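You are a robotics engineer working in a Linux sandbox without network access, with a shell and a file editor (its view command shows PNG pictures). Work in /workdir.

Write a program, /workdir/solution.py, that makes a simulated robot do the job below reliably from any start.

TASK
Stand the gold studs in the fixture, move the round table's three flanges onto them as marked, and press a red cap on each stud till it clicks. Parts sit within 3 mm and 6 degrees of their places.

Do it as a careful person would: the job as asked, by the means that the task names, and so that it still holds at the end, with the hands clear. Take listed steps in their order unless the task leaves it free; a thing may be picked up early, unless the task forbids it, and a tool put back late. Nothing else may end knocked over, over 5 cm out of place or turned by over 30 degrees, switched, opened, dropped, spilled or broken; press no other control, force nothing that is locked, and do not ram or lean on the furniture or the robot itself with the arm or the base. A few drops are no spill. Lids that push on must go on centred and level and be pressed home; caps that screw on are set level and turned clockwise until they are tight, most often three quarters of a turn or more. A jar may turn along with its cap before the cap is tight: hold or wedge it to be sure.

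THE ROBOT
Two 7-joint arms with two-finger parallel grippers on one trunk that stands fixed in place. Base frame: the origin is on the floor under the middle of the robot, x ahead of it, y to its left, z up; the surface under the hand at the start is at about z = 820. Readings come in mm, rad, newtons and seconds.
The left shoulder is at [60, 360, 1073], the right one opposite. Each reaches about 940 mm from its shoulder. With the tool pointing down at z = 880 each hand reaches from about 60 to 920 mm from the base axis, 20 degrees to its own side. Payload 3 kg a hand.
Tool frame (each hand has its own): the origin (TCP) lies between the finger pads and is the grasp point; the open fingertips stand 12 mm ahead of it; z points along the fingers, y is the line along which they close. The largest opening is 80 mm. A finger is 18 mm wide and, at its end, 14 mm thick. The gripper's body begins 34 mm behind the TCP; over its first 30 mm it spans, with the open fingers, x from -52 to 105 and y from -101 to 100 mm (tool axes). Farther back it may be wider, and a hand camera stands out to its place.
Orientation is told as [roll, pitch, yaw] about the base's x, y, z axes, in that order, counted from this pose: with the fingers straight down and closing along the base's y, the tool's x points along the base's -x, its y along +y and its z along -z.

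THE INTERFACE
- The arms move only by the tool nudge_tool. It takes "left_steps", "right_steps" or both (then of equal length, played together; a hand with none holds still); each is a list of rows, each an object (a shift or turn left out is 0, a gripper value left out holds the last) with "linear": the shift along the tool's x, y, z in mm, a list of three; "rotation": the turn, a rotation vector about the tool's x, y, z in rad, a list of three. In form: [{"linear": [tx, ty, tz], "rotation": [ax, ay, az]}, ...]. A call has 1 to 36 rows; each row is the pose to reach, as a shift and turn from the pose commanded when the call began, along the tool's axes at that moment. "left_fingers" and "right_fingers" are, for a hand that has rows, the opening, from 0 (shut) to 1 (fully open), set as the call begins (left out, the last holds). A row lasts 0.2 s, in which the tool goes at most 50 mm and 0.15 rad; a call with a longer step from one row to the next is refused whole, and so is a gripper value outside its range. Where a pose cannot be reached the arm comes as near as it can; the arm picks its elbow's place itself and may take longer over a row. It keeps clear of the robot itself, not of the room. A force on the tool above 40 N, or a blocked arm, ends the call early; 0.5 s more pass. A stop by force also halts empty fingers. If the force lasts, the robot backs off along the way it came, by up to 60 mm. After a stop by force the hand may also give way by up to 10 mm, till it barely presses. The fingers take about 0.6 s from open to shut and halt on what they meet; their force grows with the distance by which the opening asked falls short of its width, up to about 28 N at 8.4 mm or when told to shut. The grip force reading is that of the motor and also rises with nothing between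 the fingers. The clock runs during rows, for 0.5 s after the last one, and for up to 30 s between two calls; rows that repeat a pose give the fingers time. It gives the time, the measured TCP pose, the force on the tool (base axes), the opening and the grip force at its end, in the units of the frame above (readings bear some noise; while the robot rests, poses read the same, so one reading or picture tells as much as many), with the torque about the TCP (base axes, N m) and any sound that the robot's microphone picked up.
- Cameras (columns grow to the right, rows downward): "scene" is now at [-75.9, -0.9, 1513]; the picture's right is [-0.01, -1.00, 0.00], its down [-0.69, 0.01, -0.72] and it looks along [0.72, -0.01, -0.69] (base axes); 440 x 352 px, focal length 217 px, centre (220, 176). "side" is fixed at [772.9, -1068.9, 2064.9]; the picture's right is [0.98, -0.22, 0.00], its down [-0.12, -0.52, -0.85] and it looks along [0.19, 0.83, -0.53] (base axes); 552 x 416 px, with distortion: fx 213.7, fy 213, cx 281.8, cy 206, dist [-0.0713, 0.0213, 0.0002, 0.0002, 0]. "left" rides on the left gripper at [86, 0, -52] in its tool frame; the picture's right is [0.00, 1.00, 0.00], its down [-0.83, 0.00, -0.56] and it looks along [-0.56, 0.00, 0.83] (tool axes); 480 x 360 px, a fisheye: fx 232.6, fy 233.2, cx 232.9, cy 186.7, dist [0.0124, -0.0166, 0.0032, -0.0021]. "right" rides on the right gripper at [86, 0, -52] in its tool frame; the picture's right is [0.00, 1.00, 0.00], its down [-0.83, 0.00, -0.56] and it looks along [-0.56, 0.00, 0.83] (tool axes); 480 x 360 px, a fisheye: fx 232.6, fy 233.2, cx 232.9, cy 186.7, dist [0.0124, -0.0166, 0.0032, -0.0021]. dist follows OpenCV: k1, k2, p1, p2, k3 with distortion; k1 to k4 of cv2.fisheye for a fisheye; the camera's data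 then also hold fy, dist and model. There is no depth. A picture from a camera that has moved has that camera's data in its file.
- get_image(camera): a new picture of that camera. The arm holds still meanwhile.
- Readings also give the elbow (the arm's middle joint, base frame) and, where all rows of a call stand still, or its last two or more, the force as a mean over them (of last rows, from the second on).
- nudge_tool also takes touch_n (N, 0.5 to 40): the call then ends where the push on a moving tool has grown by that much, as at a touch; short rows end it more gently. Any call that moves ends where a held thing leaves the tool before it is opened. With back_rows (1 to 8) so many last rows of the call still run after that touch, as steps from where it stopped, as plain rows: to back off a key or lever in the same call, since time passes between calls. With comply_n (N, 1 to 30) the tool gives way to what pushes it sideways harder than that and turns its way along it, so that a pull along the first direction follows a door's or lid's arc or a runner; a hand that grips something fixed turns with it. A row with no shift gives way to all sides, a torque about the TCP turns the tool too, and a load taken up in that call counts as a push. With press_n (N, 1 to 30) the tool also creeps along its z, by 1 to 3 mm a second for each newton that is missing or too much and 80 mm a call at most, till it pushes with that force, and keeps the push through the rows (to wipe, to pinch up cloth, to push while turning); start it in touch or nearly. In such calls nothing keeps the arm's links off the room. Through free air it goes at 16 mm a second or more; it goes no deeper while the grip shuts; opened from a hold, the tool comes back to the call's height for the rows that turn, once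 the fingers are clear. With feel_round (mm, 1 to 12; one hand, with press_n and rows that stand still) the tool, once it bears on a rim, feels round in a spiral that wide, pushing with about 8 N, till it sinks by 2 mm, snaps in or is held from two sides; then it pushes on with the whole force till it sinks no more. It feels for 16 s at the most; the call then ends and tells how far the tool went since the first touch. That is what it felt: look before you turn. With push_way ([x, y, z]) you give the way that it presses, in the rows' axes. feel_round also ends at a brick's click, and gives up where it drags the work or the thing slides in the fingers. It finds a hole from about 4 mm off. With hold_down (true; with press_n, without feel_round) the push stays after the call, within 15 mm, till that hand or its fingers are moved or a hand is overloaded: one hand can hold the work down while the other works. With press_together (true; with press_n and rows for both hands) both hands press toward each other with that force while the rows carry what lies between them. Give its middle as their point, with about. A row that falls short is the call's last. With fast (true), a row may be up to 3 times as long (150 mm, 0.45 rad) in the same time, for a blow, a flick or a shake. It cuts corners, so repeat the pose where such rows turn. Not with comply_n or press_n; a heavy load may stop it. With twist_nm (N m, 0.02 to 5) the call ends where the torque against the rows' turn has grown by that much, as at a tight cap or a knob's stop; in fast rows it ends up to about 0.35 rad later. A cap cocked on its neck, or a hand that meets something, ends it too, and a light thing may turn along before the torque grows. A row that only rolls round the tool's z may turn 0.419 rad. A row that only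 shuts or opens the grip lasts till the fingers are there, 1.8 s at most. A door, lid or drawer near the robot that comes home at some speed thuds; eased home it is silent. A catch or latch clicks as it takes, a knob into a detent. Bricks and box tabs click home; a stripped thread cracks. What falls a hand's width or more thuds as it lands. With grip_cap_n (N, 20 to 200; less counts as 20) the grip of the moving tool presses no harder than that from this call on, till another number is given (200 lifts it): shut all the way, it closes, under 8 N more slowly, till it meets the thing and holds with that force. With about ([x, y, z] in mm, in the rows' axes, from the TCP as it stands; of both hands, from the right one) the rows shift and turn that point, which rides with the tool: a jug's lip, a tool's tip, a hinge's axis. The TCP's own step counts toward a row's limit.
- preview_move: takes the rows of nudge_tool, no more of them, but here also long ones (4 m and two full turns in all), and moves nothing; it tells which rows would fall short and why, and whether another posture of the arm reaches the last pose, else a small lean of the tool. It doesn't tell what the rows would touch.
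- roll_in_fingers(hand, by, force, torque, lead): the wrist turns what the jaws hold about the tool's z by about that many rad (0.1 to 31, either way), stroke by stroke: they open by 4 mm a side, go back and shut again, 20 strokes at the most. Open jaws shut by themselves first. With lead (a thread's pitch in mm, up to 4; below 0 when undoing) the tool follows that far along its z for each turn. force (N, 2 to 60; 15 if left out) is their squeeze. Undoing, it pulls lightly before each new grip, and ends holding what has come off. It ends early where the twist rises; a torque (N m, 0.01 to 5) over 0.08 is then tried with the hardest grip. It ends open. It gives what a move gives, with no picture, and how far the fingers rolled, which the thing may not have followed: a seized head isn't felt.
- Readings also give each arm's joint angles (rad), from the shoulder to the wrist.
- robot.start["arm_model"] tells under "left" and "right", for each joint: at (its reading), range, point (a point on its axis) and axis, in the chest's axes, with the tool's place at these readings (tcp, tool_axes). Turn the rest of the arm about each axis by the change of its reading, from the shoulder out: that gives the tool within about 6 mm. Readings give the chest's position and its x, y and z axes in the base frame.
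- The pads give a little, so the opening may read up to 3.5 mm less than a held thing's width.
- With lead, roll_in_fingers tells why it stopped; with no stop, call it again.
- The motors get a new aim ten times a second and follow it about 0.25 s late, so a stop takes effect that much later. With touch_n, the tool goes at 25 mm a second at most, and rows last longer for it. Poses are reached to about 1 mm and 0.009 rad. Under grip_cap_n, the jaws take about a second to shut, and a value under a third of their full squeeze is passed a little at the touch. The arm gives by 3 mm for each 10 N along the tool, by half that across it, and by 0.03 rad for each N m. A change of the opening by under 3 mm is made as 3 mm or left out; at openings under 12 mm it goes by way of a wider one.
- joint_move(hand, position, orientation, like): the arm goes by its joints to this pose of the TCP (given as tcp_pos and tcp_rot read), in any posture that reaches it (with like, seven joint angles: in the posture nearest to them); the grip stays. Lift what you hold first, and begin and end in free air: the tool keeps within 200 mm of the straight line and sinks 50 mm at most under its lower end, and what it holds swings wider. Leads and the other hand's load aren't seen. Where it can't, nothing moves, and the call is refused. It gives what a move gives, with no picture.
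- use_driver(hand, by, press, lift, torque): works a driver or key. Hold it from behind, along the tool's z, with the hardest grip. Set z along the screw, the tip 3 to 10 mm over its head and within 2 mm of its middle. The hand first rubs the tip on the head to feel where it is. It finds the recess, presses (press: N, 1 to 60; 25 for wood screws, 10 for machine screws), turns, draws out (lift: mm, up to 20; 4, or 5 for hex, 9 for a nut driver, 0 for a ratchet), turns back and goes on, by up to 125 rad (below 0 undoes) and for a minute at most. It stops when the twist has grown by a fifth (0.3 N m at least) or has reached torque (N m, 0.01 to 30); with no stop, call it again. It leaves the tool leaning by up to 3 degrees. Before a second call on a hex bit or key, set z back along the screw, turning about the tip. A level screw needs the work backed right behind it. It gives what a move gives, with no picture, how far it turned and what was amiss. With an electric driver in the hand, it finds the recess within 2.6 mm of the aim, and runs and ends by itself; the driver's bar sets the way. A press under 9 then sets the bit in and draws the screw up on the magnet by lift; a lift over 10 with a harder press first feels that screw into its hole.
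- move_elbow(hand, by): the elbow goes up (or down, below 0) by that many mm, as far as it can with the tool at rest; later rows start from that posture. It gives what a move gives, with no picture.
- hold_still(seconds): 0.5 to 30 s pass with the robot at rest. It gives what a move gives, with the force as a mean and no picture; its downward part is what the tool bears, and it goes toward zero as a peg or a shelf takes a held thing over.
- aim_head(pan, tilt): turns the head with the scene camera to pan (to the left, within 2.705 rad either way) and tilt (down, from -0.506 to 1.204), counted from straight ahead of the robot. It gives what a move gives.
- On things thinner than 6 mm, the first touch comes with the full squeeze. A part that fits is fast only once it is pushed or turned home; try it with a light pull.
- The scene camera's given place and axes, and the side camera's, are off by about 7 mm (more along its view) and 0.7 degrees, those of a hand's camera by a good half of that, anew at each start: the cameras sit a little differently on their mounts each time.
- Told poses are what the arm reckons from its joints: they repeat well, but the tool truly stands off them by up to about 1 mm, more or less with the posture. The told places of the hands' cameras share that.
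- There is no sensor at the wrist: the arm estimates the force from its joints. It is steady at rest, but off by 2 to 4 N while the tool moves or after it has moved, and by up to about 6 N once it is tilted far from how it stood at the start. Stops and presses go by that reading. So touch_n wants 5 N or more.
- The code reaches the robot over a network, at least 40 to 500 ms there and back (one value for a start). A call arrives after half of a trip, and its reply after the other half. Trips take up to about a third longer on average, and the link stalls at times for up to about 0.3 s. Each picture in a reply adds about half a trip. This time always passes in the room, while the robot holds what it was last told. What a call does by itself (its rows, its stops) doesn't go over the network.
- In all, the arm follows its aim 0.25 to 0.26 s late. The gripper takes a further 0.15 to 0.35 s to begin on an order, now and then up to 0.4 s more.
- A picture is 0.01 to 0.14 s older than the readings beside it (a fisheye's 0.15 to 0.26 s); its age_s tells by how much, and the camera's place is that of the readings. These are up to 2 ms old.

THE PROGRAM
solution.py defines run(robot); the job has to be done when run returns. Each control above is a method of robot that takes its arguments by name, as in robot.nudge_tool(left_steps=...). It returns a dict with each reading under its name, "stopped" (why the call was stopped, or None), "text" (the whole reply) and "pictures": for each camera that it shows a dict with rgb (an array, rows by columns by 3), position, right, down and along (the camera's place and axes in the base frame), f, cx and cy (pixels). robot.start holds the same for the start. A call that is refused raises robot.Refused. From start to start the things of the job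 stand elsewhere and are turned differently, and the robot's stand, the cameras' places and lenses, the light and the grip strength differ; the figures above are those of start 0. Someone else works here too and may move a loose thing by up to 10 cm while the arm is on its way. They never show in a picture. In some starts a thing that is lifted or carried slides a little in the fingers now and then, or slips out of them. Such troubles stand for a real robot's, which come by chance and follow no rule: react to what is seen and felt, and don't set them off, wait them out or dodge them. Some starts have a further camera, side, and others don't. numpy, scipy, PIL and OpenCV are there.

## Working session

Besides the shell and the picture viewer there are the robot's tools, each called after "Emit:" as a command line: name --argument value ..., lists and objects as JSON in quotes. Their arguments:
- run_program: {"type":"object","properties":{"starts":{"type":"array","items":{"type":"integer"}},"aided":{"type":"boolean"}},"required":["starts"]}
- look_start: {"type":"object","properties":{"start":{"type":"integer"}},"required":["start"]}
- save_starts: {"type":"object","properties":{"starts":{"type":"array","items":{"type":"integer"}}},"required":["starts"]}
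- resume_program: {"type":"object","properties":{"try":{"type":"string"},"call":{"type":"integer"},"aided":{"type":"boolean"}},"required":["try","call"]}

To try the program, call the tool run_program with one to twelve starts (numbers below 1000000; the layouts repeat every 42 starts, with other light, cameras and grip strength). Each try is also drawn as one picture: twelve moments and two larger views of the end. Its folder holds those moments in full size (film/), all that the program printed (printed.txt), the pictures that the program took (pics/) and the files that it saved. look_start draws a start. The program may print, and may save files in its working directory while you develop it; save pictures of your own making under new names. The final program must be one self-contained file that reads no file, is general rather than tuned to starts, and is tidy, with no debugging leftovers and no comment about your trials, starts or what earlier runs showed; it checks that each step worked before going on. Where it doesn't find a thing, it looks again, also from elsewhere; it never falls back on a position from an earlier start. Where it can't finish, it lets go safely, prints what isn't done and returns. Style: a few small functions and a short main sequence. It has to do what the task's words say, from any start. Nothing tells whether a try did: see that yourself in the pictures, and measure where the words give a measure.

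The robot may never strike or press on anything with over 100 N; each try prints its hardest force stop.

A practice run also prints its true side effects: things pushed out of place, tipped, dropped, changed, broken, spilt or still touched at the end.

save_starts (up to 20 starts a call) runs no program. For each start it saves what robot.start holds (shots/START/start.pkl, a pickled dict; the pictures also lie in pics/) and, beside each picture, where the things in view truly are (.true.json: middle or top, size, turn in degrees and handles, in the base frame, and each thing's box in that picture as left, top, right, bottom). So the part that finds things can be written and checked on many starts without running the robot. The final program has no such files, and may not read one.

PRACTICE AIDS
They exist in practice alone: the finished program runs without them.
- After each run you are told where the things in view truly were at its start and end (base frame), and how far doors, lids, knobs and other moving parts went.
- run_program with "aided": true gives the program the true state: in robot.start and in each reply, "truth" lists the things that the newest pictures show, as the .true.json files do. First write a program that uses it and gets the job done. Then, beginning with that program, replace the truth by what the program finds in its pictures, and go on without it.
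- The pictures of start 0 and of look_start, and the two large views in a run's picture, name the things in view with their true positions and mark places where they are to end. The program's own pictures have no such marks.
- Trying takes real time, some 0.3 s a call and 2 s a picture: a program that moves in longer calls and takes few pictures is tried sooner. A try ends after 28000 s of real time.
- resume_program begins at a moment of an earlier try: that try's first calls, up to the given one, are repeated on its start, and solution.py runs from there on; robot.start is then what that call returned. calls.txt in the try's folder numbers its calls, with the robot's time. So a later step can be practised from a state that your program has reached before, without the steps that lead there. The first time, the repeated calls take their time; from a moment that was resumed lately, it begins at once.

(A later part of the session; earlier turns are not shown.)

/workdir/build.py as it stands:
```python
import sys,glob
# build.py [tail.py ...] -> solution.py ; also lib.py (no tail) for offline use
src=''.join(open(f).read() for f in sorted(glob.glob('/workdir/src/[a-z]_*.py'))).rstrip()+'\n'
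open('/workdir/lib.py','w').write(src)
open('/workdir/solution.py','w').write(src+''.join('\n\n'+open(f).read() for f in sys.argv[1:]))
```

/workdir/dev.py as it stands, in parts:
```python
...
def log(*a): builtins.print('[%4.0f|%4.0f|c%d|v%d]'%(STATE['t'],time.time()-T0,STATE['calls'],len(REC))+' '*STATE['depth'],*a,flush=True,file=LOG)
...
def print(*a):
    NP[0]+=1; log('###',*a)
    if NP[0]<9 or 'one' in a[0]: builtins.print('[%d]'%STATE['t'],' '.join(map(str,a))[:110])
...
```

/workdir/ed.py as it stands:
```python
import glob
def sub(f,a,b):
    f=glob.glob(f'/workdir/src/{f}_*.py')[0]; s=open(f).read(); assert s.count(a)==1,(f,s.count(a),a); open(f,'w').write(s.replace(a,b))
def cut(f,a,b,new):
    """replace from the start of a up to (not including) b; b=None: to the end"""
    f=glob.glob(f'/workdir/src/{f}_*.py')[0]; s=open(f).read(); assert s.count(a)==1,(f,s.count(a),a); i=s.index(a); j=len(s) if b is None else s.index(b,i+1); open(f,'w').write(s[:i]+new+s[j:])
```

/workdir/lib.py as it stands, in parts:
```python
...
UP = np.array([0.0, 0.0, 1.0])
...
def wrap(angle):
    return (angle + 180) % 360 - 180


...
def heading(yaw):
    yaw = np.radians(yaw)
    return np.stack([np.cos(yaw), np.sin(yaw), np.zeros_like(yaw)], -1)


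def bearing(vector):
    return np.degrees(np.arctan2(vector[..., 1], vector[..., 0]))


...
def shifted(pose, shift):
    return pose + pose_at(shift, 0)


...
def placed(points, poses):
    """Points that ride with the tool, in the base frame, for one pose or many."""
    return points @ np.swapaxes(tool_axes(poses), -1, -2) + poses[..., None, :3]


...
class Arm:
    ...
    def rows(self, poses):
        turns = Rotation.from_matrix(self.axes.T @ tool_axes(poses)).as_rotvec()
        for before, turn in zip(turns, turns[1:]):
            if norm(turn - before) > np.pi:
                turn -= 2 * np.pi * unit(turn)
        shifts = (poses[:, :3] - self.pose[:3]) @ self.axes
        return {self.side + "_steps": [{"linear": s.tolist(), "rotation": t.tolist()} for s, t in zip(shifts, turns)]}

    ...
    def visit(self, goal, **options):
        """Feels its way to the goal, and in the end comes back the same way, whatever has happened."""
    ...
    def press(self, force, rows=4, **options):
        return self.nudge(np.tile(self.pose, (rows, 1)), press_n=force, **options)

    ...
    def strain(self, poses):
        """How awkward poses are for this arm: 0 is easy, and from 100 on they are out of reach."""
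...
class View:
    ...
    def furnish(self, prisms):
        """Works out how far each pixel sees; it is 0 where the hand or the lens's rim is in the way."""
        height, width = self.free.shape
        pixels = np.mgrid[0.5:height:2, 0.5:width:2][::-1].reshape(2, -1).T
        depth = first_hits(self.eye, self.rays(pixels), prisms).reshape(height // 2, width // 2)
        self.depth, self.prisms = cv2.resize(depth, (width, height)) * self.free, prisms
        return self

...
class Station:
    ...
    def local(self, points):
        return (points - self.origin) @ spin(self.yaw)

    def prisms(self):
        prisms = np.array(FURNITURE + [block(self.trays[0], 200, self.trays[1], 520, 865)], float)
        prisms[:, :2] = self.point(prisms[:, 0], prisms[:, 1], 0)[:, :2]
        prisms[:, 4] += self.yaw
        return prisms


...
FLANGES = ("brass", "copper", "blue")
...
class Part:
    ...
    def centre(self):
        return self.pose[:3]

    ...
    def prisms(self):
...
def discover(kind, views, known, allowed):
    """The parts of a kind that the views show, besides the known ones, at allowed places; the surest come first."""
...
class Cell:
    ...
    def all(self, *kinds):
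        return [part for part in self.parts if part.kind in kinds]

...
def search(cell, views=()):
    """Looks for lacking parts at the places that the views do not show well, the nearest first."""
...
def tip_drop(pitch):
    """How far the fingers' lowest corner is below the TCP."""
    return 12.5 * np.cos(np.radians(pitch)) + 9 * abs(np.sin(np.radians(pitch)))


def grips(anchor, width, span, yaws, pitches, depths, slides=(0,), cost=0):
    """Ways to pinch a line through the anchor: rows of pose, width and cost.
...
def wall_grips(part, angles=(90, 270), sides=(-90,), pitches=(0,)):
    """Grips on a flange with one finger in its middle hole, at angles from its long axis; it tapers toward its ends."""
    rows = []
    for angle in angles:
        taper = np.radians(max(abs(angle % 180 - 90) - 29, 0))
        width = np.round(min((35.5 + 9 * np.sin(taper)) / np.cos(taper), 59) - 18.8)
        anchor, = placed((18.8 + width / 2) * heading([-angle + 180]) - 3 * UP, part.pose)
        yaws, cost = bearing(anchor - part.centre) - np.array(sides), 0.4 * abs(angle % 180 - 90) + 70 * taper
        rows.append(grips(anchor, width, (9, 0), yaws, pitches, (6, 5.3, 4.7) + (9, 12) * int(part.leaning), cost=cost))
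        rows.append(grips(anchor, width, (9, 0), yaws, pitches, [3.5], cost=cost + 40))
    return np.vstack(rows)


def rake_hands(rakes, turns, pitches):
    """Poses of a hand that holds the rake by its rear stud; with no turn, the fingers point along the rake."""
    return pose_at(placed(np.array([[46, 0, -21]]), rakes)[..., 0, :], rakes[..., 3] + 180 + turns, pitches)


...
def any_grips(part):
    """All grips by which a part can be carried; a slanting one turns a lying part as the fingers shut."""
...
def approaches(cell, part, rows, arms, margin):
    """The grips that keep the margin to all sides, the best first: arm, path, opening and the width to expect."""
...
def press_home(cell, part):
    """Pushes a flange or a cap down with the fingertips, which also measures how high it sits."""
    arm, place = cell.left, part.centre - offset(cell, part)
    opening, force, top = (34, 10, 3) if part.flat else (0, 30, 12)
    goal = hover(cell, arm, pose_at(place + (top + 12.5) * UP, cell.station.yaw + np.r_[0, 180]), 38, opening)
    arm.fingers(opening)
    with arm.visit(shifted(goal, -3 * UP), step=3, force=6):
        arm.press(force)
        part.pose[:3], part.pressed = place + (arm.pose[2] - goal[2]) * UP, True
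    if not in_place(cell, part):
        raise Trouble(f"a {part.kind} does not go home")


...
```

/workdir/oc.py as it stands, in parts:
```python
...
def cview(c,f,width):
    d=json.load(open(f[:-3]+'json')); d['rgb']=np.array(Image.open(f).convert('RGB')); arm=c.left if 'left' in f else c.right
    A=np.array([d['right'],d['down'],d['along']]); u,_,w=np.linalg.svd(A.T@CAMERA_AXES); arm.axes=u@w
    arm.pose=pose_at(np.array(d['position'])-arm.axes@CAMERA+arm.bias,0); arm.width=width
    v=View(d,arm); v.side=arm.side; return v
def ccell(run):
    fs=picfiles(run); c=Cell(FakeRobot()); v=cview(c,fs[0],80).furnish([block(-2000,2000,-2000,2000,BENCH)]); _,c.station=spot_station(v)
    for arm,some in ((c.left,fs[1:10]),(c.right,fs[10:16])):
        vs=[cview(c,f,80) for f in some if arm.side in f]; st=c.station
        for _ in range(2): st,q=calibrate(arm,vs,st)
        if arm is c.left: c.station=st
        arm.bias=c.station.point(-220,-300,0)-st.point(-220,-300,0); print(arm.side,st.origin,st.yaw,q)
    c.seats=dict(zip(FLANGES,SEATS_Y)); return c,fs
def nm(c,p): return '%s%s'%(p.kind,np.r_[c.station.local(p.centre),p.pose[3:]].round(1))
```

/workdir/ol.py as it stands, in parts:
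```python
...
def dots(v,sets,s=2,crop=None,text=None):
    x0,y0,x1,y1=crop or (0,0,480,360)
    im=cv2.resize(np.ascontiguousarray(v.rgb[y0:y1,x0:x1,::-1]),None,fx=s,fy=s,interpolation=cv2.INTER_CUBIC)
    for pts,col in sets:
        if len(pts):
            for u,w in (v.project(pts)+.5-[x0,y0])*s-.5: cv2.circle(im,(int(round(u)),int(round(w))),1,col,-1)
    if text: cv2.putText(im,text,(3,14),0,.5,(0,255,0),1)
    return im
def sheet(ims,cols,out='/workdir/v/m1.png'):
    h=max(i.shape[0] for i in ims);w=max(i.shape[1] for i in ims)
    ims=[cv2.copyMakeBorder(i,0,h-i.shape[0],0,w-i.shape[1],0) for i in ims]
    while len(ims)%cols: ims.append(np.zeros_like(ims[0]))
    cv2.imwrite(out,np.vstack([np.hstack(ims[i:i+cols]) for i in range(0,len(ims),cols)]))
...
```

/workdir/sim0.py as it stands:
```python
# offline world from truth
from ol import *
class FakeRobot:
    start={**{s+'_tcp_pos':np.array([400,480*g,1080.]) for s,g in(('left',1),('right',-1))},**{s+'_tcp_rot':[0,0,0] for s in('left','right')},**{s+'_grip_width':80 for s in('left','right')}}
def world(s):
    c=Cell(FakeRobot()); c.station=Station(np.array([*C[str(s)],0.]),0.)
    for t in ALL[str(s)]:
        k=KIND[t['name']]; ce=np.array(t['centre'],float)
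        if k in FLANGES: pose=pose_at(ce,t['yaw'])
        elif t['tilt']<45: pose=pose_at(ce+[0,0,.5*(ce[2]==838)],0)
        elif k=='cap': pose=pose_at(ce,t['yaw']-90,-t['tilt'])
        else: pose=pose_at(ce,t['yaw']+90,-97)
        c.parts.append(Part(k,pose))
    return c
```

```bash
cd /workdir && cat > t_fg.py <<'E'
from sim0 import *
for s in range(42):
    c=world(s); out=[]
    c.parts=[p for p in c.parts if p.flat]
    for p in c.all(*FLANGES):
        for m in (2.4,1.4,0.3):
            a=next(approaches(c,p,any_grips(p),c.arms,m),None)
            if a: break
        if not a: out.append(p.kind+' NONE'); continue
        g=a[1][-1]
        if abs(g[4])>10: out.append('%s z%d %s m%.1f p%d sl%d d%.1f st%d'%(p.kind[:2],p.centre[2],a[0].side[0],m,g[4],abs((g[3]-p.pose[3]+90)%180-90),p.centre[2]+3-g[2]+tip_drop(g[4]),a[0].strain(g)))
    if out: print(s,' | '.join(out),flush=True)
E
export OPENBLAS_NUM_THREADS=1; (timeout 280 python t_fg.py > v/fg0.txt 2>&1 &) ; sleep 3; python - <<'E'
from ed import *
cut('h',"    rows = []\n    for angle in angles:","def rake_hands","""    rows = []
    for angle in angles:
        slant = abs(angle % 180 - 90)
        taper = np.radians(max(slant - 29, 0))
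        width = np.round(min((35.5 + 9 * np.sin(taper)) / np.cos(taper), 59) - 18.8)
        anchor, = placed((18.8 + width / 2) * heading([-angle + 180]) - 3 * UP, part.pose)
        yaws = bearing(anchor - part.centre) - np.array(sides)
        for depths, cost in (((6, 5.3, 4.7) + (9, 12) * int(part.leaning), 0), ([3.5], 40)):
            rows.append(grips(anchor, width, (9, 0), yaws, pitches, depths, cost=cost + 0.4 * slant + 70 * taper))
            rows[-1][:, -1] += 80 * (slant < 10) * (abs(rows[-1][:, 4]) > 13)      # a pitched hand holds the wall's middle badly
    return np.vstack(rows)


""")
sub('k',"with arm.visit(shifted(goal, -3 * UP), step=3, force=6):\n        arm.press(force)","with arm.visit(shifted(goal, -3 * UP), step=1.5, force=6):\n        arm.press(force)")
E
python build.py; timeout 280 python t_fg.py > v/fg1.txt 2>&1; sleep 5; paste -d'\n' v/fg0.txt v/fg1.txt | head -5; diff v/fg0.txt v/fg1.txt | grep -E "^[<>]"; wc -l v/fg?.txt
```

```text
2 br z893 l m2.4 p53 sl27 d6.0 st0 | co z891 l m2.4 p30 sl21 d4.7 st0
2 br z893 l m2.4 p53 sl27 d6.0 st0 | co z891 l m2.4 p30 sl21 d4.7 st0
4 br z893 l m2.4 p53 sl21 d6.0 st32 | co z894 l m2.4 p-33 sl7 d6.0 st37
4 br z893 l m2.4 p53 sl21 d6.0 st32 | co z894 l m2.4 p-33 sl35 d6.0 st27
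5 br z894 l m2.4 p-12 sl0 d6.0 st0 | co z893 l m2.4 p-24 sl0 d6.0 st0
< 4 br z893 l m2.4 p53 sl21 d6.0 st32 | co z894 l m2.4 p-33 sl7 d6.0 st37
< 5 br z894 l m2.4 p-12 sl0 d6.0 st0 | co z893 l m2.4 p-24 sl0 d6.0 st0
> 4 br z893 l m2.4 p53 sl21 d6.0 st32 | co z894 l m2.4 p-33 sl35 d6.0 st27
> 5 br z894 l m2.4 p-12 sl0 d6.0 st0 | co z893 l m2.4 p-24 sl14 d6.0 st0
< 9 br z894 l m2.4 p45 sl13 d4.7 st0 | co z894 l m2.4 p-33 sl0 d4.7 st1
< 10 br z894 l m2.4 p38 sl0 d4.7 st0 | co z894 l m2.4 p-12 sl0 d4.7 st4
> 9 br z894 l m2.4 p45 sl13 d4.7 st0 | co z894 l m2.4 p-33 sl14 d4.7 st0
> 10 br z894 l m2.4 p38 sl13 d4.7 st0 | co z894 l m2.4 p-12 sl0 d4.7 st4
< 13 br z894 l m2.4 p53 sl28 d6.0 st0 | co z894 l m2.4 p17 sl0 d6.0 st0
< 14 br z893 r m2.4 p-33 sl0 d4.7 st0 | co z893 l m2.4 p-12 sl6 d6.0 st0
< 15 br z893 l m2.4 p45 sl49 d6.0 st43 | co z894 l m2.4 p-24 sl0 d6.0 st0
> 13 br z894 l m2.4 p53 sl28 d6.0 st0 | co z894 l m2.4 p17 sl14 d6.0 st0
> 14 br z893 r m2.4 p-33 sl14 d4.7 st0 | co z893 l m2.4 p-12 sl6 d6.0 st0
> 15 br z893 l m2.4 p45 sl49 d6.0 st43 | co z894 l m2.4 p-24 sl14 d6.0 st0
< 17 co z891 l m1.4 p17 sl6 d3.5 st0
< 18 br z893 l m2.4 p-33 sl7 d4.7 st90 | co z894 l m2.4 p53 sl28 d4.7 st5
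< 19 bl z891 l m2.4 p17 sl7 d3.5 st0
> 17 co z891 l m1.4 p17 sl13 d3.5 st0
> 18 br z893 l m2.4 p45 sl41 d6.0 st57 | co z894 l m2.4 p53 sl28 d4.7 st5
> 19 bl z891 l m2.4 p17 sl13 d3.5 st0
< 21 br z894 l m2.4 p-24 sl0 d4.7 st0 | co z893 l m2.4 p-12 sl0 d6.0 st0
< 23 br z894 l m2.4 p45 sl28 d4.7 st37 | co z891 l m2.4 p38 sl6 d4.7 st0
> 21 br z894 l m2.4 p-24 sl13 d4.7 st0 | co z893 l m2.4 p-12 sl0 d6.0 st0
> 23 br z894 l m2.4 p45 sl28 d4.7 st37 | co z891 l m2.4 p38 sl13 d4.7 st0
< 26 br z891 l m2.4 p-24 sl0 d4.7 st0 | co z893 l m2.4 p-24 sl42 d6.0 st0
< 27 br z891 l m2.4 p45 sl0 d4.7 st0
< 29 bl z891 l m2.4 p53 sl0 d4.7 st0
> 26 br z891 l m2.4 p17 sl13 d4.7 st0 | co z893 l m2.4 p-24 sl42 d6.0 st0
> 27 br z891 l m2.4 p45 sl13 d4.7 st4
> 29 bl z891 l m2.4 p53 sl14 d4.7 st0
< 33 br z891 l m2.4 p30 sl0 d4.7 st0 | co z894 l m2.4 p-24 sl13 d6.0 st0
> 33 br z891 l m2.4 p30 sl13 d4.7 st0 | co z894 l m2.4 p-24 sl13 d6.0 st0
< 37 br z894 l m2.4 p53 sl20 d5.3 st78 | co z891 l m2.4 p38 sl6 d4.7 st0
> 37 br z894 l m2.4 p53 sl20 d5.3 st78 | co z891 l m2.4 p30 sl13 d4.7 st3
  31 v/fg0.txt
  31 v/fg1.txt
  62 total
```

```bash
cd /workdir && cat > t_fs3.py <<'E'
import glob,re,sys,numpy as np
from collections import defaultdict
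num=lambda s:np.array([float(x) for x in re.findall(r'-?\d+\.?\d*',s)])
T=defaultdict(list)
for f in sorted(sum([glob.glob(f'runs/{a}_start*/log.txt') for a in sys.argv[1:]],[])):
    L=open(f).read().split('\n')
    for i,l in enumerate(L):
        m=re.search(r'grasp +(left|right) (stud|cap|rake)\[(.*?)\] \[(.*?)\] ([\d.]+)',l)
        if not m: continue
        p,g=num(m[3]),num(m[4]); res='ok'; aside=False
        for l2 in L[i+1:i+22]:
            if 'grasp' in l2: break
            if 'set_aside' in l2 or 'sweep' in l2 or 'hover' in l2: aside=True
            if '###' in l2: res='miss' if 'missed' in l2 else 'slip' if 'slipped' in l2 else 'met' if 'met some' in l2 else 'gone' if 'not where' in l2 else 'other'; break
            if 'confirm' in l2: break
        lying=45<abs(p[4])<135; sl=abs((g[3]-p[3]+90)%180-90)
        pc='p0' if abs(g[4])<1 else 'tip' if g[4]==-30 else 'p<20' if abs(g[4])<20 else 'p<35' if abs(g[4])<35 else 'p>35'
        if m[2]=='rake': key=('rake',pc,'turn<25' if sl<25 else 'turn<60' if sl<60 else 'turn90')
        elif lying: key=(m[2],'lying','tip' if pc=='tip' else 'sl<15' if sl<15 else 'sl<35' if sl<35 else 'sl<72' if sl<72 else 'sl90')
        else: key=(m[2],'stand' if abs(p[4])<45 else 'upside',pc)
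        T[key].append((res,f[14:17]))
for k in sorted(T):
    rs=T[k]; print('%-26s n=%3d'%(' '.join(k),len(rs)),*['%s %d'%(q,sum(r==q for r,_ in rs)) for q in('ok','slip','miss','met','gone','other') if any(r==q for r,_ in rs)],' ', ' '.join(s for r,s in rs if r!='ok')[:80])
E
python t_fs3.py 036 037 038 041
```

```text
cap lying sl90             n= 65 ok 64 met 1   308
cap lying sl<15            n=251 ok 248 slip 1 miss 1 gone 1   175 186 237
cap lying sl<35            n= 33 ok 23 slip 1 met 9   245 285 285 285 285 285 285 285 285 285
cap lying sl<72            n= 16 ok 14 miss 2   255 285
cap lying tip              n=296 ok 286 slip 9 other 1   210 245 255 273 292 331 422 438 438 443
cap stand p0               n=278 ok 224 slip 7 gone 1 other 46   170 170 186 187 191 210 211 215 220 237 245 246 255 255 259 260 265 273 273 274 
cap upside p0              n=  1 ok 1   
cap upside tip             n=  2 ok 1 slip 1   245
rake p0 turn90             n= 21 ok 17 slip 4   245 313 438 440
rake p0 turn<25            n= 22 ok 20 slip 2   170 170
rake p0 turn<60            n= 32 ok 30 slip 2   175 435
rake p<20 turn90           n=  4 ok 2 slip 1 other 1   175 313
rake p<20 turn<60          n= 21 ok 21   
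rake p>35 turn90           n=  1 ok 1   
rake p>35 turn<25          n=  3 ok 3   
rake p>35 turn<60          n= 27 ok 26 slip 1   443
stud lying sl90            n=  5 ok 4 miss 1   246
stud lying sl<15           n= 23 ok 20 slip 2 gone 1   274 274 274
stud lying sl<35           n=  5 ok 3 slip 2   277 801
stud lying sl<72           n=  3 ok 3   
stud lying tip             n= 43 ok 39 slip 4   170 438 440 443
stud stand p0              n=469 ok 440 slip 29   170 170 215 245 245 255 273 274 274 274 274 274 274 292 313 313 322 323 328 328 
stud stand p<20            n= 28 ok 28   
stud stand p<35            n= 24 ok 24   
stud stand p>35            n=  9 ok 8 slip 1   292
```

```bash
cd /workdir && export OPENBLAS_NUM_THREADS=1 && cat > t_blk.py <<'E'
from oc import *
c,fs=ccell('039_start80119')
ims=[]
V={k:cview(c,fs[k],0).furnish(c.station.prisms()) for k in range(62,112)}
P=None
for k in range(62,111):
    v=V[k]; yaw=wrap(bearing(v.tool[:,1])-90); pitch=np.degrees(np.arctan2(v.tool[2,0],-v.tool[2,2])); loc=c.station.local(v.tcp)
    low=loc[2]<895
    s=''
    if not low and c.station.local(V[k+1].tcp)[2]>895 and k<99:
        f=[p for p in discover('stud',[v,V[k+1]],[],lambda kind,q:norm(c.station.local(q)[:2]-[-80,-230])<70)]
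        s=' '.join(nm(c,p) for p in f)
    if low or s: print(k,v.side[0],'LOW' if low else '',loc.round(1),'%.0f %.0f'%(yaw,pitch),s)
    if low and len(ims)<8: ims.append(dots(v,[],1,(80,60,400,300),str(k)))
sheet(ims,4)
E
timeout 500 python t_blk.py
```

```text
left [763.98 326.45   0.  ] -0.006379481281354845 0.9303482587064676
right [765.71 324.93   0.  ] 0.015623033001661023 0.9592326139088729
62 l LOW [ -46.1 -250.2  884.4] -90 16 
63 l  [-119.7 -163.8  931.8] -30 0 stud[ -98.7 -181.4  827.2  269.6  -97.     0. ]
64 l  [-118.8 -187.1  931.4] 30 -0 stud[ -98.3 -181.1  827.2  272.   -97.     0. ]
65 l  [-119.7 -192.4  931.3] 30 0 stud[ -98.7 -181.6  827.2  269.8  -97.     0. ]
66 l  [-118.7 -169.7  932. ] -30 -0 stud[ -98.7 -181.3  827.2  269.7  -97.     0. ]
68 l LOW [-104.9 -191.3  878.3] -120 6 
69 l  [-123.6 -200.8  943.7] 30 0 stud[ -84.9 -225.   827.2  280.7  -97.     0. ]
70 l  [-123.8 -179.3  944.5] -30 0 stud[ -85.3 -225.   827.2  277.   -97.     0. ]
71 l  [ -73.4 -205.3  931.3] -120 0 stud[ -84.9 -224.9  827.2  275.6  -97.     0. ]
72 l  [-104.9 -213.   930.8] -30 -0 stud[ -84.4 -224.5  827.2  275.6  -97.     0. ]
74 l LOW [ -83.8 -234.5  878.3] -84 6 
75 l  [ -79.4 -215.   968.1] -120 -15 stud[ -85.4 -224.3  827.2  275.6  -97.     0. ]
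77 r LOW [ -84.9 -232.9  879.4] 96 -6 
78 r  [ -85.9 -246.7  944. ] 90 0 stud[ -85.6 -225.5  827.2  278.4  -97.     0. ]
80 r LOW [ -84.4 -235.4  877.8] 98 -12 
81 r  [ -85.7 -264.   946.8] 90 -15 stud[ -85.5 -227.9  827.2  279.9  -97.     0. ]
83 l LOW [ -83.9 -235.1  878.3] -80 6 
84 l  [ -85.1 -189.8  923.8] -90 15 stud[ -85.9 -230.   827.2  284.6  -97.     0. ]
86 l LOW [ -84.5 -235.8  880.1] -78 6 
87 l  [ -85.2 -207.3  943.9] -90 -0 stud[ -85.  -231.5  827.2  283.   -97.     0. ]
89 l LOW [-120.1 -302.7  883. ] -30 0 
90 l  [-100.8 -232.3  932.2] 30 -0 stud[ -84.5 -224.5  827.2  286.7  -97.     0. ]
92 l LOW [ -43.1 -214.7  880.8] -90 35 
93 l LOW [ -43.7 -215.8  880.5] -90 35 
94 l  [ -80.4 -212.9  932. ] -90 0 stud[ -84.7 -224.9  827.2  285.3  -97.     0. ]
96 r LOW [ -87.7 -215.9  879. ] 105 -24 
97 r  [ -96.6 -245.1  943.8] 60 -0 stud[ -83.8 -224.   827.2  285.3  -97.     0. ]
98 r  [-106.  -224.3  944.2] -0 -0 stud[ -83.6 -224.2  826.9  287.6  -97.     0. ]
101 r LOW [-187.5 -985.1  885.6] 126 0 
102 r LOW [-327.1 -433.8  886.1] 150 0 
103 l LOW [-325.8 -435.9  886.1] 33 18 
104 l LOW [-372.2 -379.2  884.9] -120 18 
107 r LOW [ -44.4 -261.8  881.9] 90 -16 
110 l LOW [ -72.8 -200.1  876.5] -108 12 
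```

View /workdir/v/m1.png

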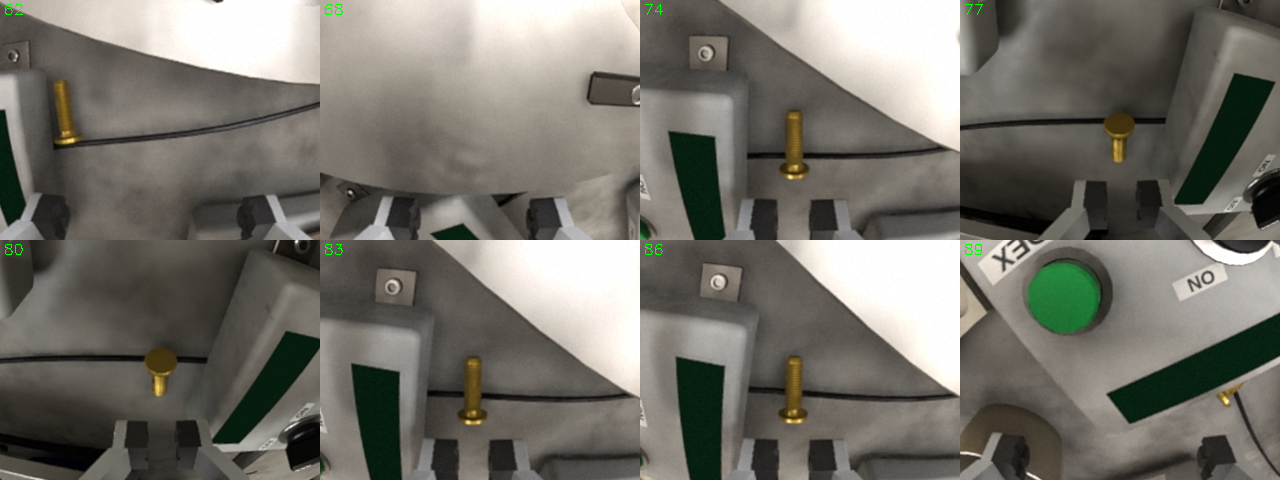

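```bash
cd /workdir && grep -n "setbacks" src/*.py && cat ed.py && wc -l src/*.py solution.py && diff -r src src_038
```

```text
src/f_cell.py:16:        self.focus, self.inspected, self.setbacks, self.chance = None, None, 0, np.random.default_rng(0)
src/f_cell.py:80:        """Arm, pose and the pose's number, from the easiest on; after setbacks the order is stirred."""
src/f_cell.py:85:            totals += self.chance.normal(0, 3 * self.setbacks, len(poses))
src/k_job.py:183:    """Goes on step by step till the job is done, or till too many setbacks come in a row."""
src/k_job.py:186:            if cell.setbacks:
src/k_job.py:192:            cell.setbacks = 0
src/k_job.py:195:            cell.setbacks += 1
src/k_job.py:196:            if cell.setbacks > 8:
import glob
def sub(f,a,b):
    f=glob.glob(f'/workdir/src/{f}_*.py')[0]; s=open(f).read(); assert s.count(a)==1,(f,s.count(a),a); open(f,'w').write(s.replace(a,b))
def cut(f,a,b,new):
    """replace from the start of a up to (not including) b; b=None: to the end"""
    f=glob.glob(f'/workdir/src/{f}_*.py')[0]; s=open(f).read(); assert s.count(a)==1,(f,s.count(a),a); i=s.index(a); j=len(s) if b is None else s.index(b,i+1); open(f,'w').write(s[:i]+new+s[j:])
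   169 src/a_geom.py
   134 src/b_arm.py
   128 src/c_view.py
   120 src/d_station.py
   226 src/e_parts.py
   100 src/f_cell.py
   193 src/g_look.py
   183 src/h_grip.py
    82 src/i_put.py
   255 src/j_rake.py
   239 src/k_job.py
  1829 solution.py
  3658 total
diff -r src/e_parts.py src_038/e_parts.py
25d24
< SLOPES = (10, 22, 35, 50, 65)      # at which a flat part may lean
68c67
<         return not self.flat and 45 < abs(self.pose[4]) < 135
---
>         return 45 < abs(self.pose[4]) < 135
101,102d99
<         if self.flat:       # seen from its edge, it tells nothing
<             inside[abs(np.sum(tool_axes(poses)[..., 2] * unit(view.eye - poses[:, :3]), 1)) < 0.33] = np.nan
138c135
<             *shift, turn, slope, way = combinations((0, -7, 7), (0, -7, 7), (0, -9, 9), (0, -12, 12), SLOPES, range(0, 360, 30))
---
>             *shift, turn, slope, way = combinations((0, -7, 7), (0, -7, 7), (0, -9, 9), (0, -12, 12), (10, 22, 35), range(0, 360, 30))
220c217
<             rises = [4, 18, 34] if flat else [1, 7, 13, 19, 25]
---
>             rises = [4, 18] if flat else [1, 7, 13, 19, 25]
diff -r src/h_grip.py src_038/h_grip.py
44,45c44
<         slant = abs(angle % 180 - 90)
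<         taper = np.radians(max(slant - 29, 0))
---
>         taper = np.radians(max(abs(angle % 180 - 90) - 29, 0))
48,51c47,49
<         yaws = bearing(anchor - part.centre) - np.array(sides)
<         for depths, cost in (((6, 5.3, 4.7) + (9, 12) * int(part.leaning), 0), ([3.5], 40)):
<             rows.append(grips(anchor, width, (9, 0), yaws, pitches, depths, cost=cost + 0.4 * slant + 70 * taper))
<             rows[-1][:, -1] += 80 * (slant < 10) * (abs(rows[-1][:, 4]) > 13)      # a pitched hand holds the wall's middle badly
---
>         yaws, cost = bearing(anchor - part.centre) - np.array(sides), 0.4 * abs(angle % 180 - 90) + 70 * taper
>         rows.append(grips(anchor, width, (9, 0), yaws, pitches, (6, 5.3, 4.7) + (9, 12) * int(part.leaning), cost=cost))
>         rows.append(grips(anchor, width, (9, 0), yaws, pitches, [3.5], cost=cost + 40))
diff -r src/k_job.py src_038/k_job.py
105c105
<     with arm.visit(shifted(goal, -3 * UP), step=1.5, force=6):
---
>     with arm.visit(shifted(goal, -3 * UP), step=3, force=6):
```

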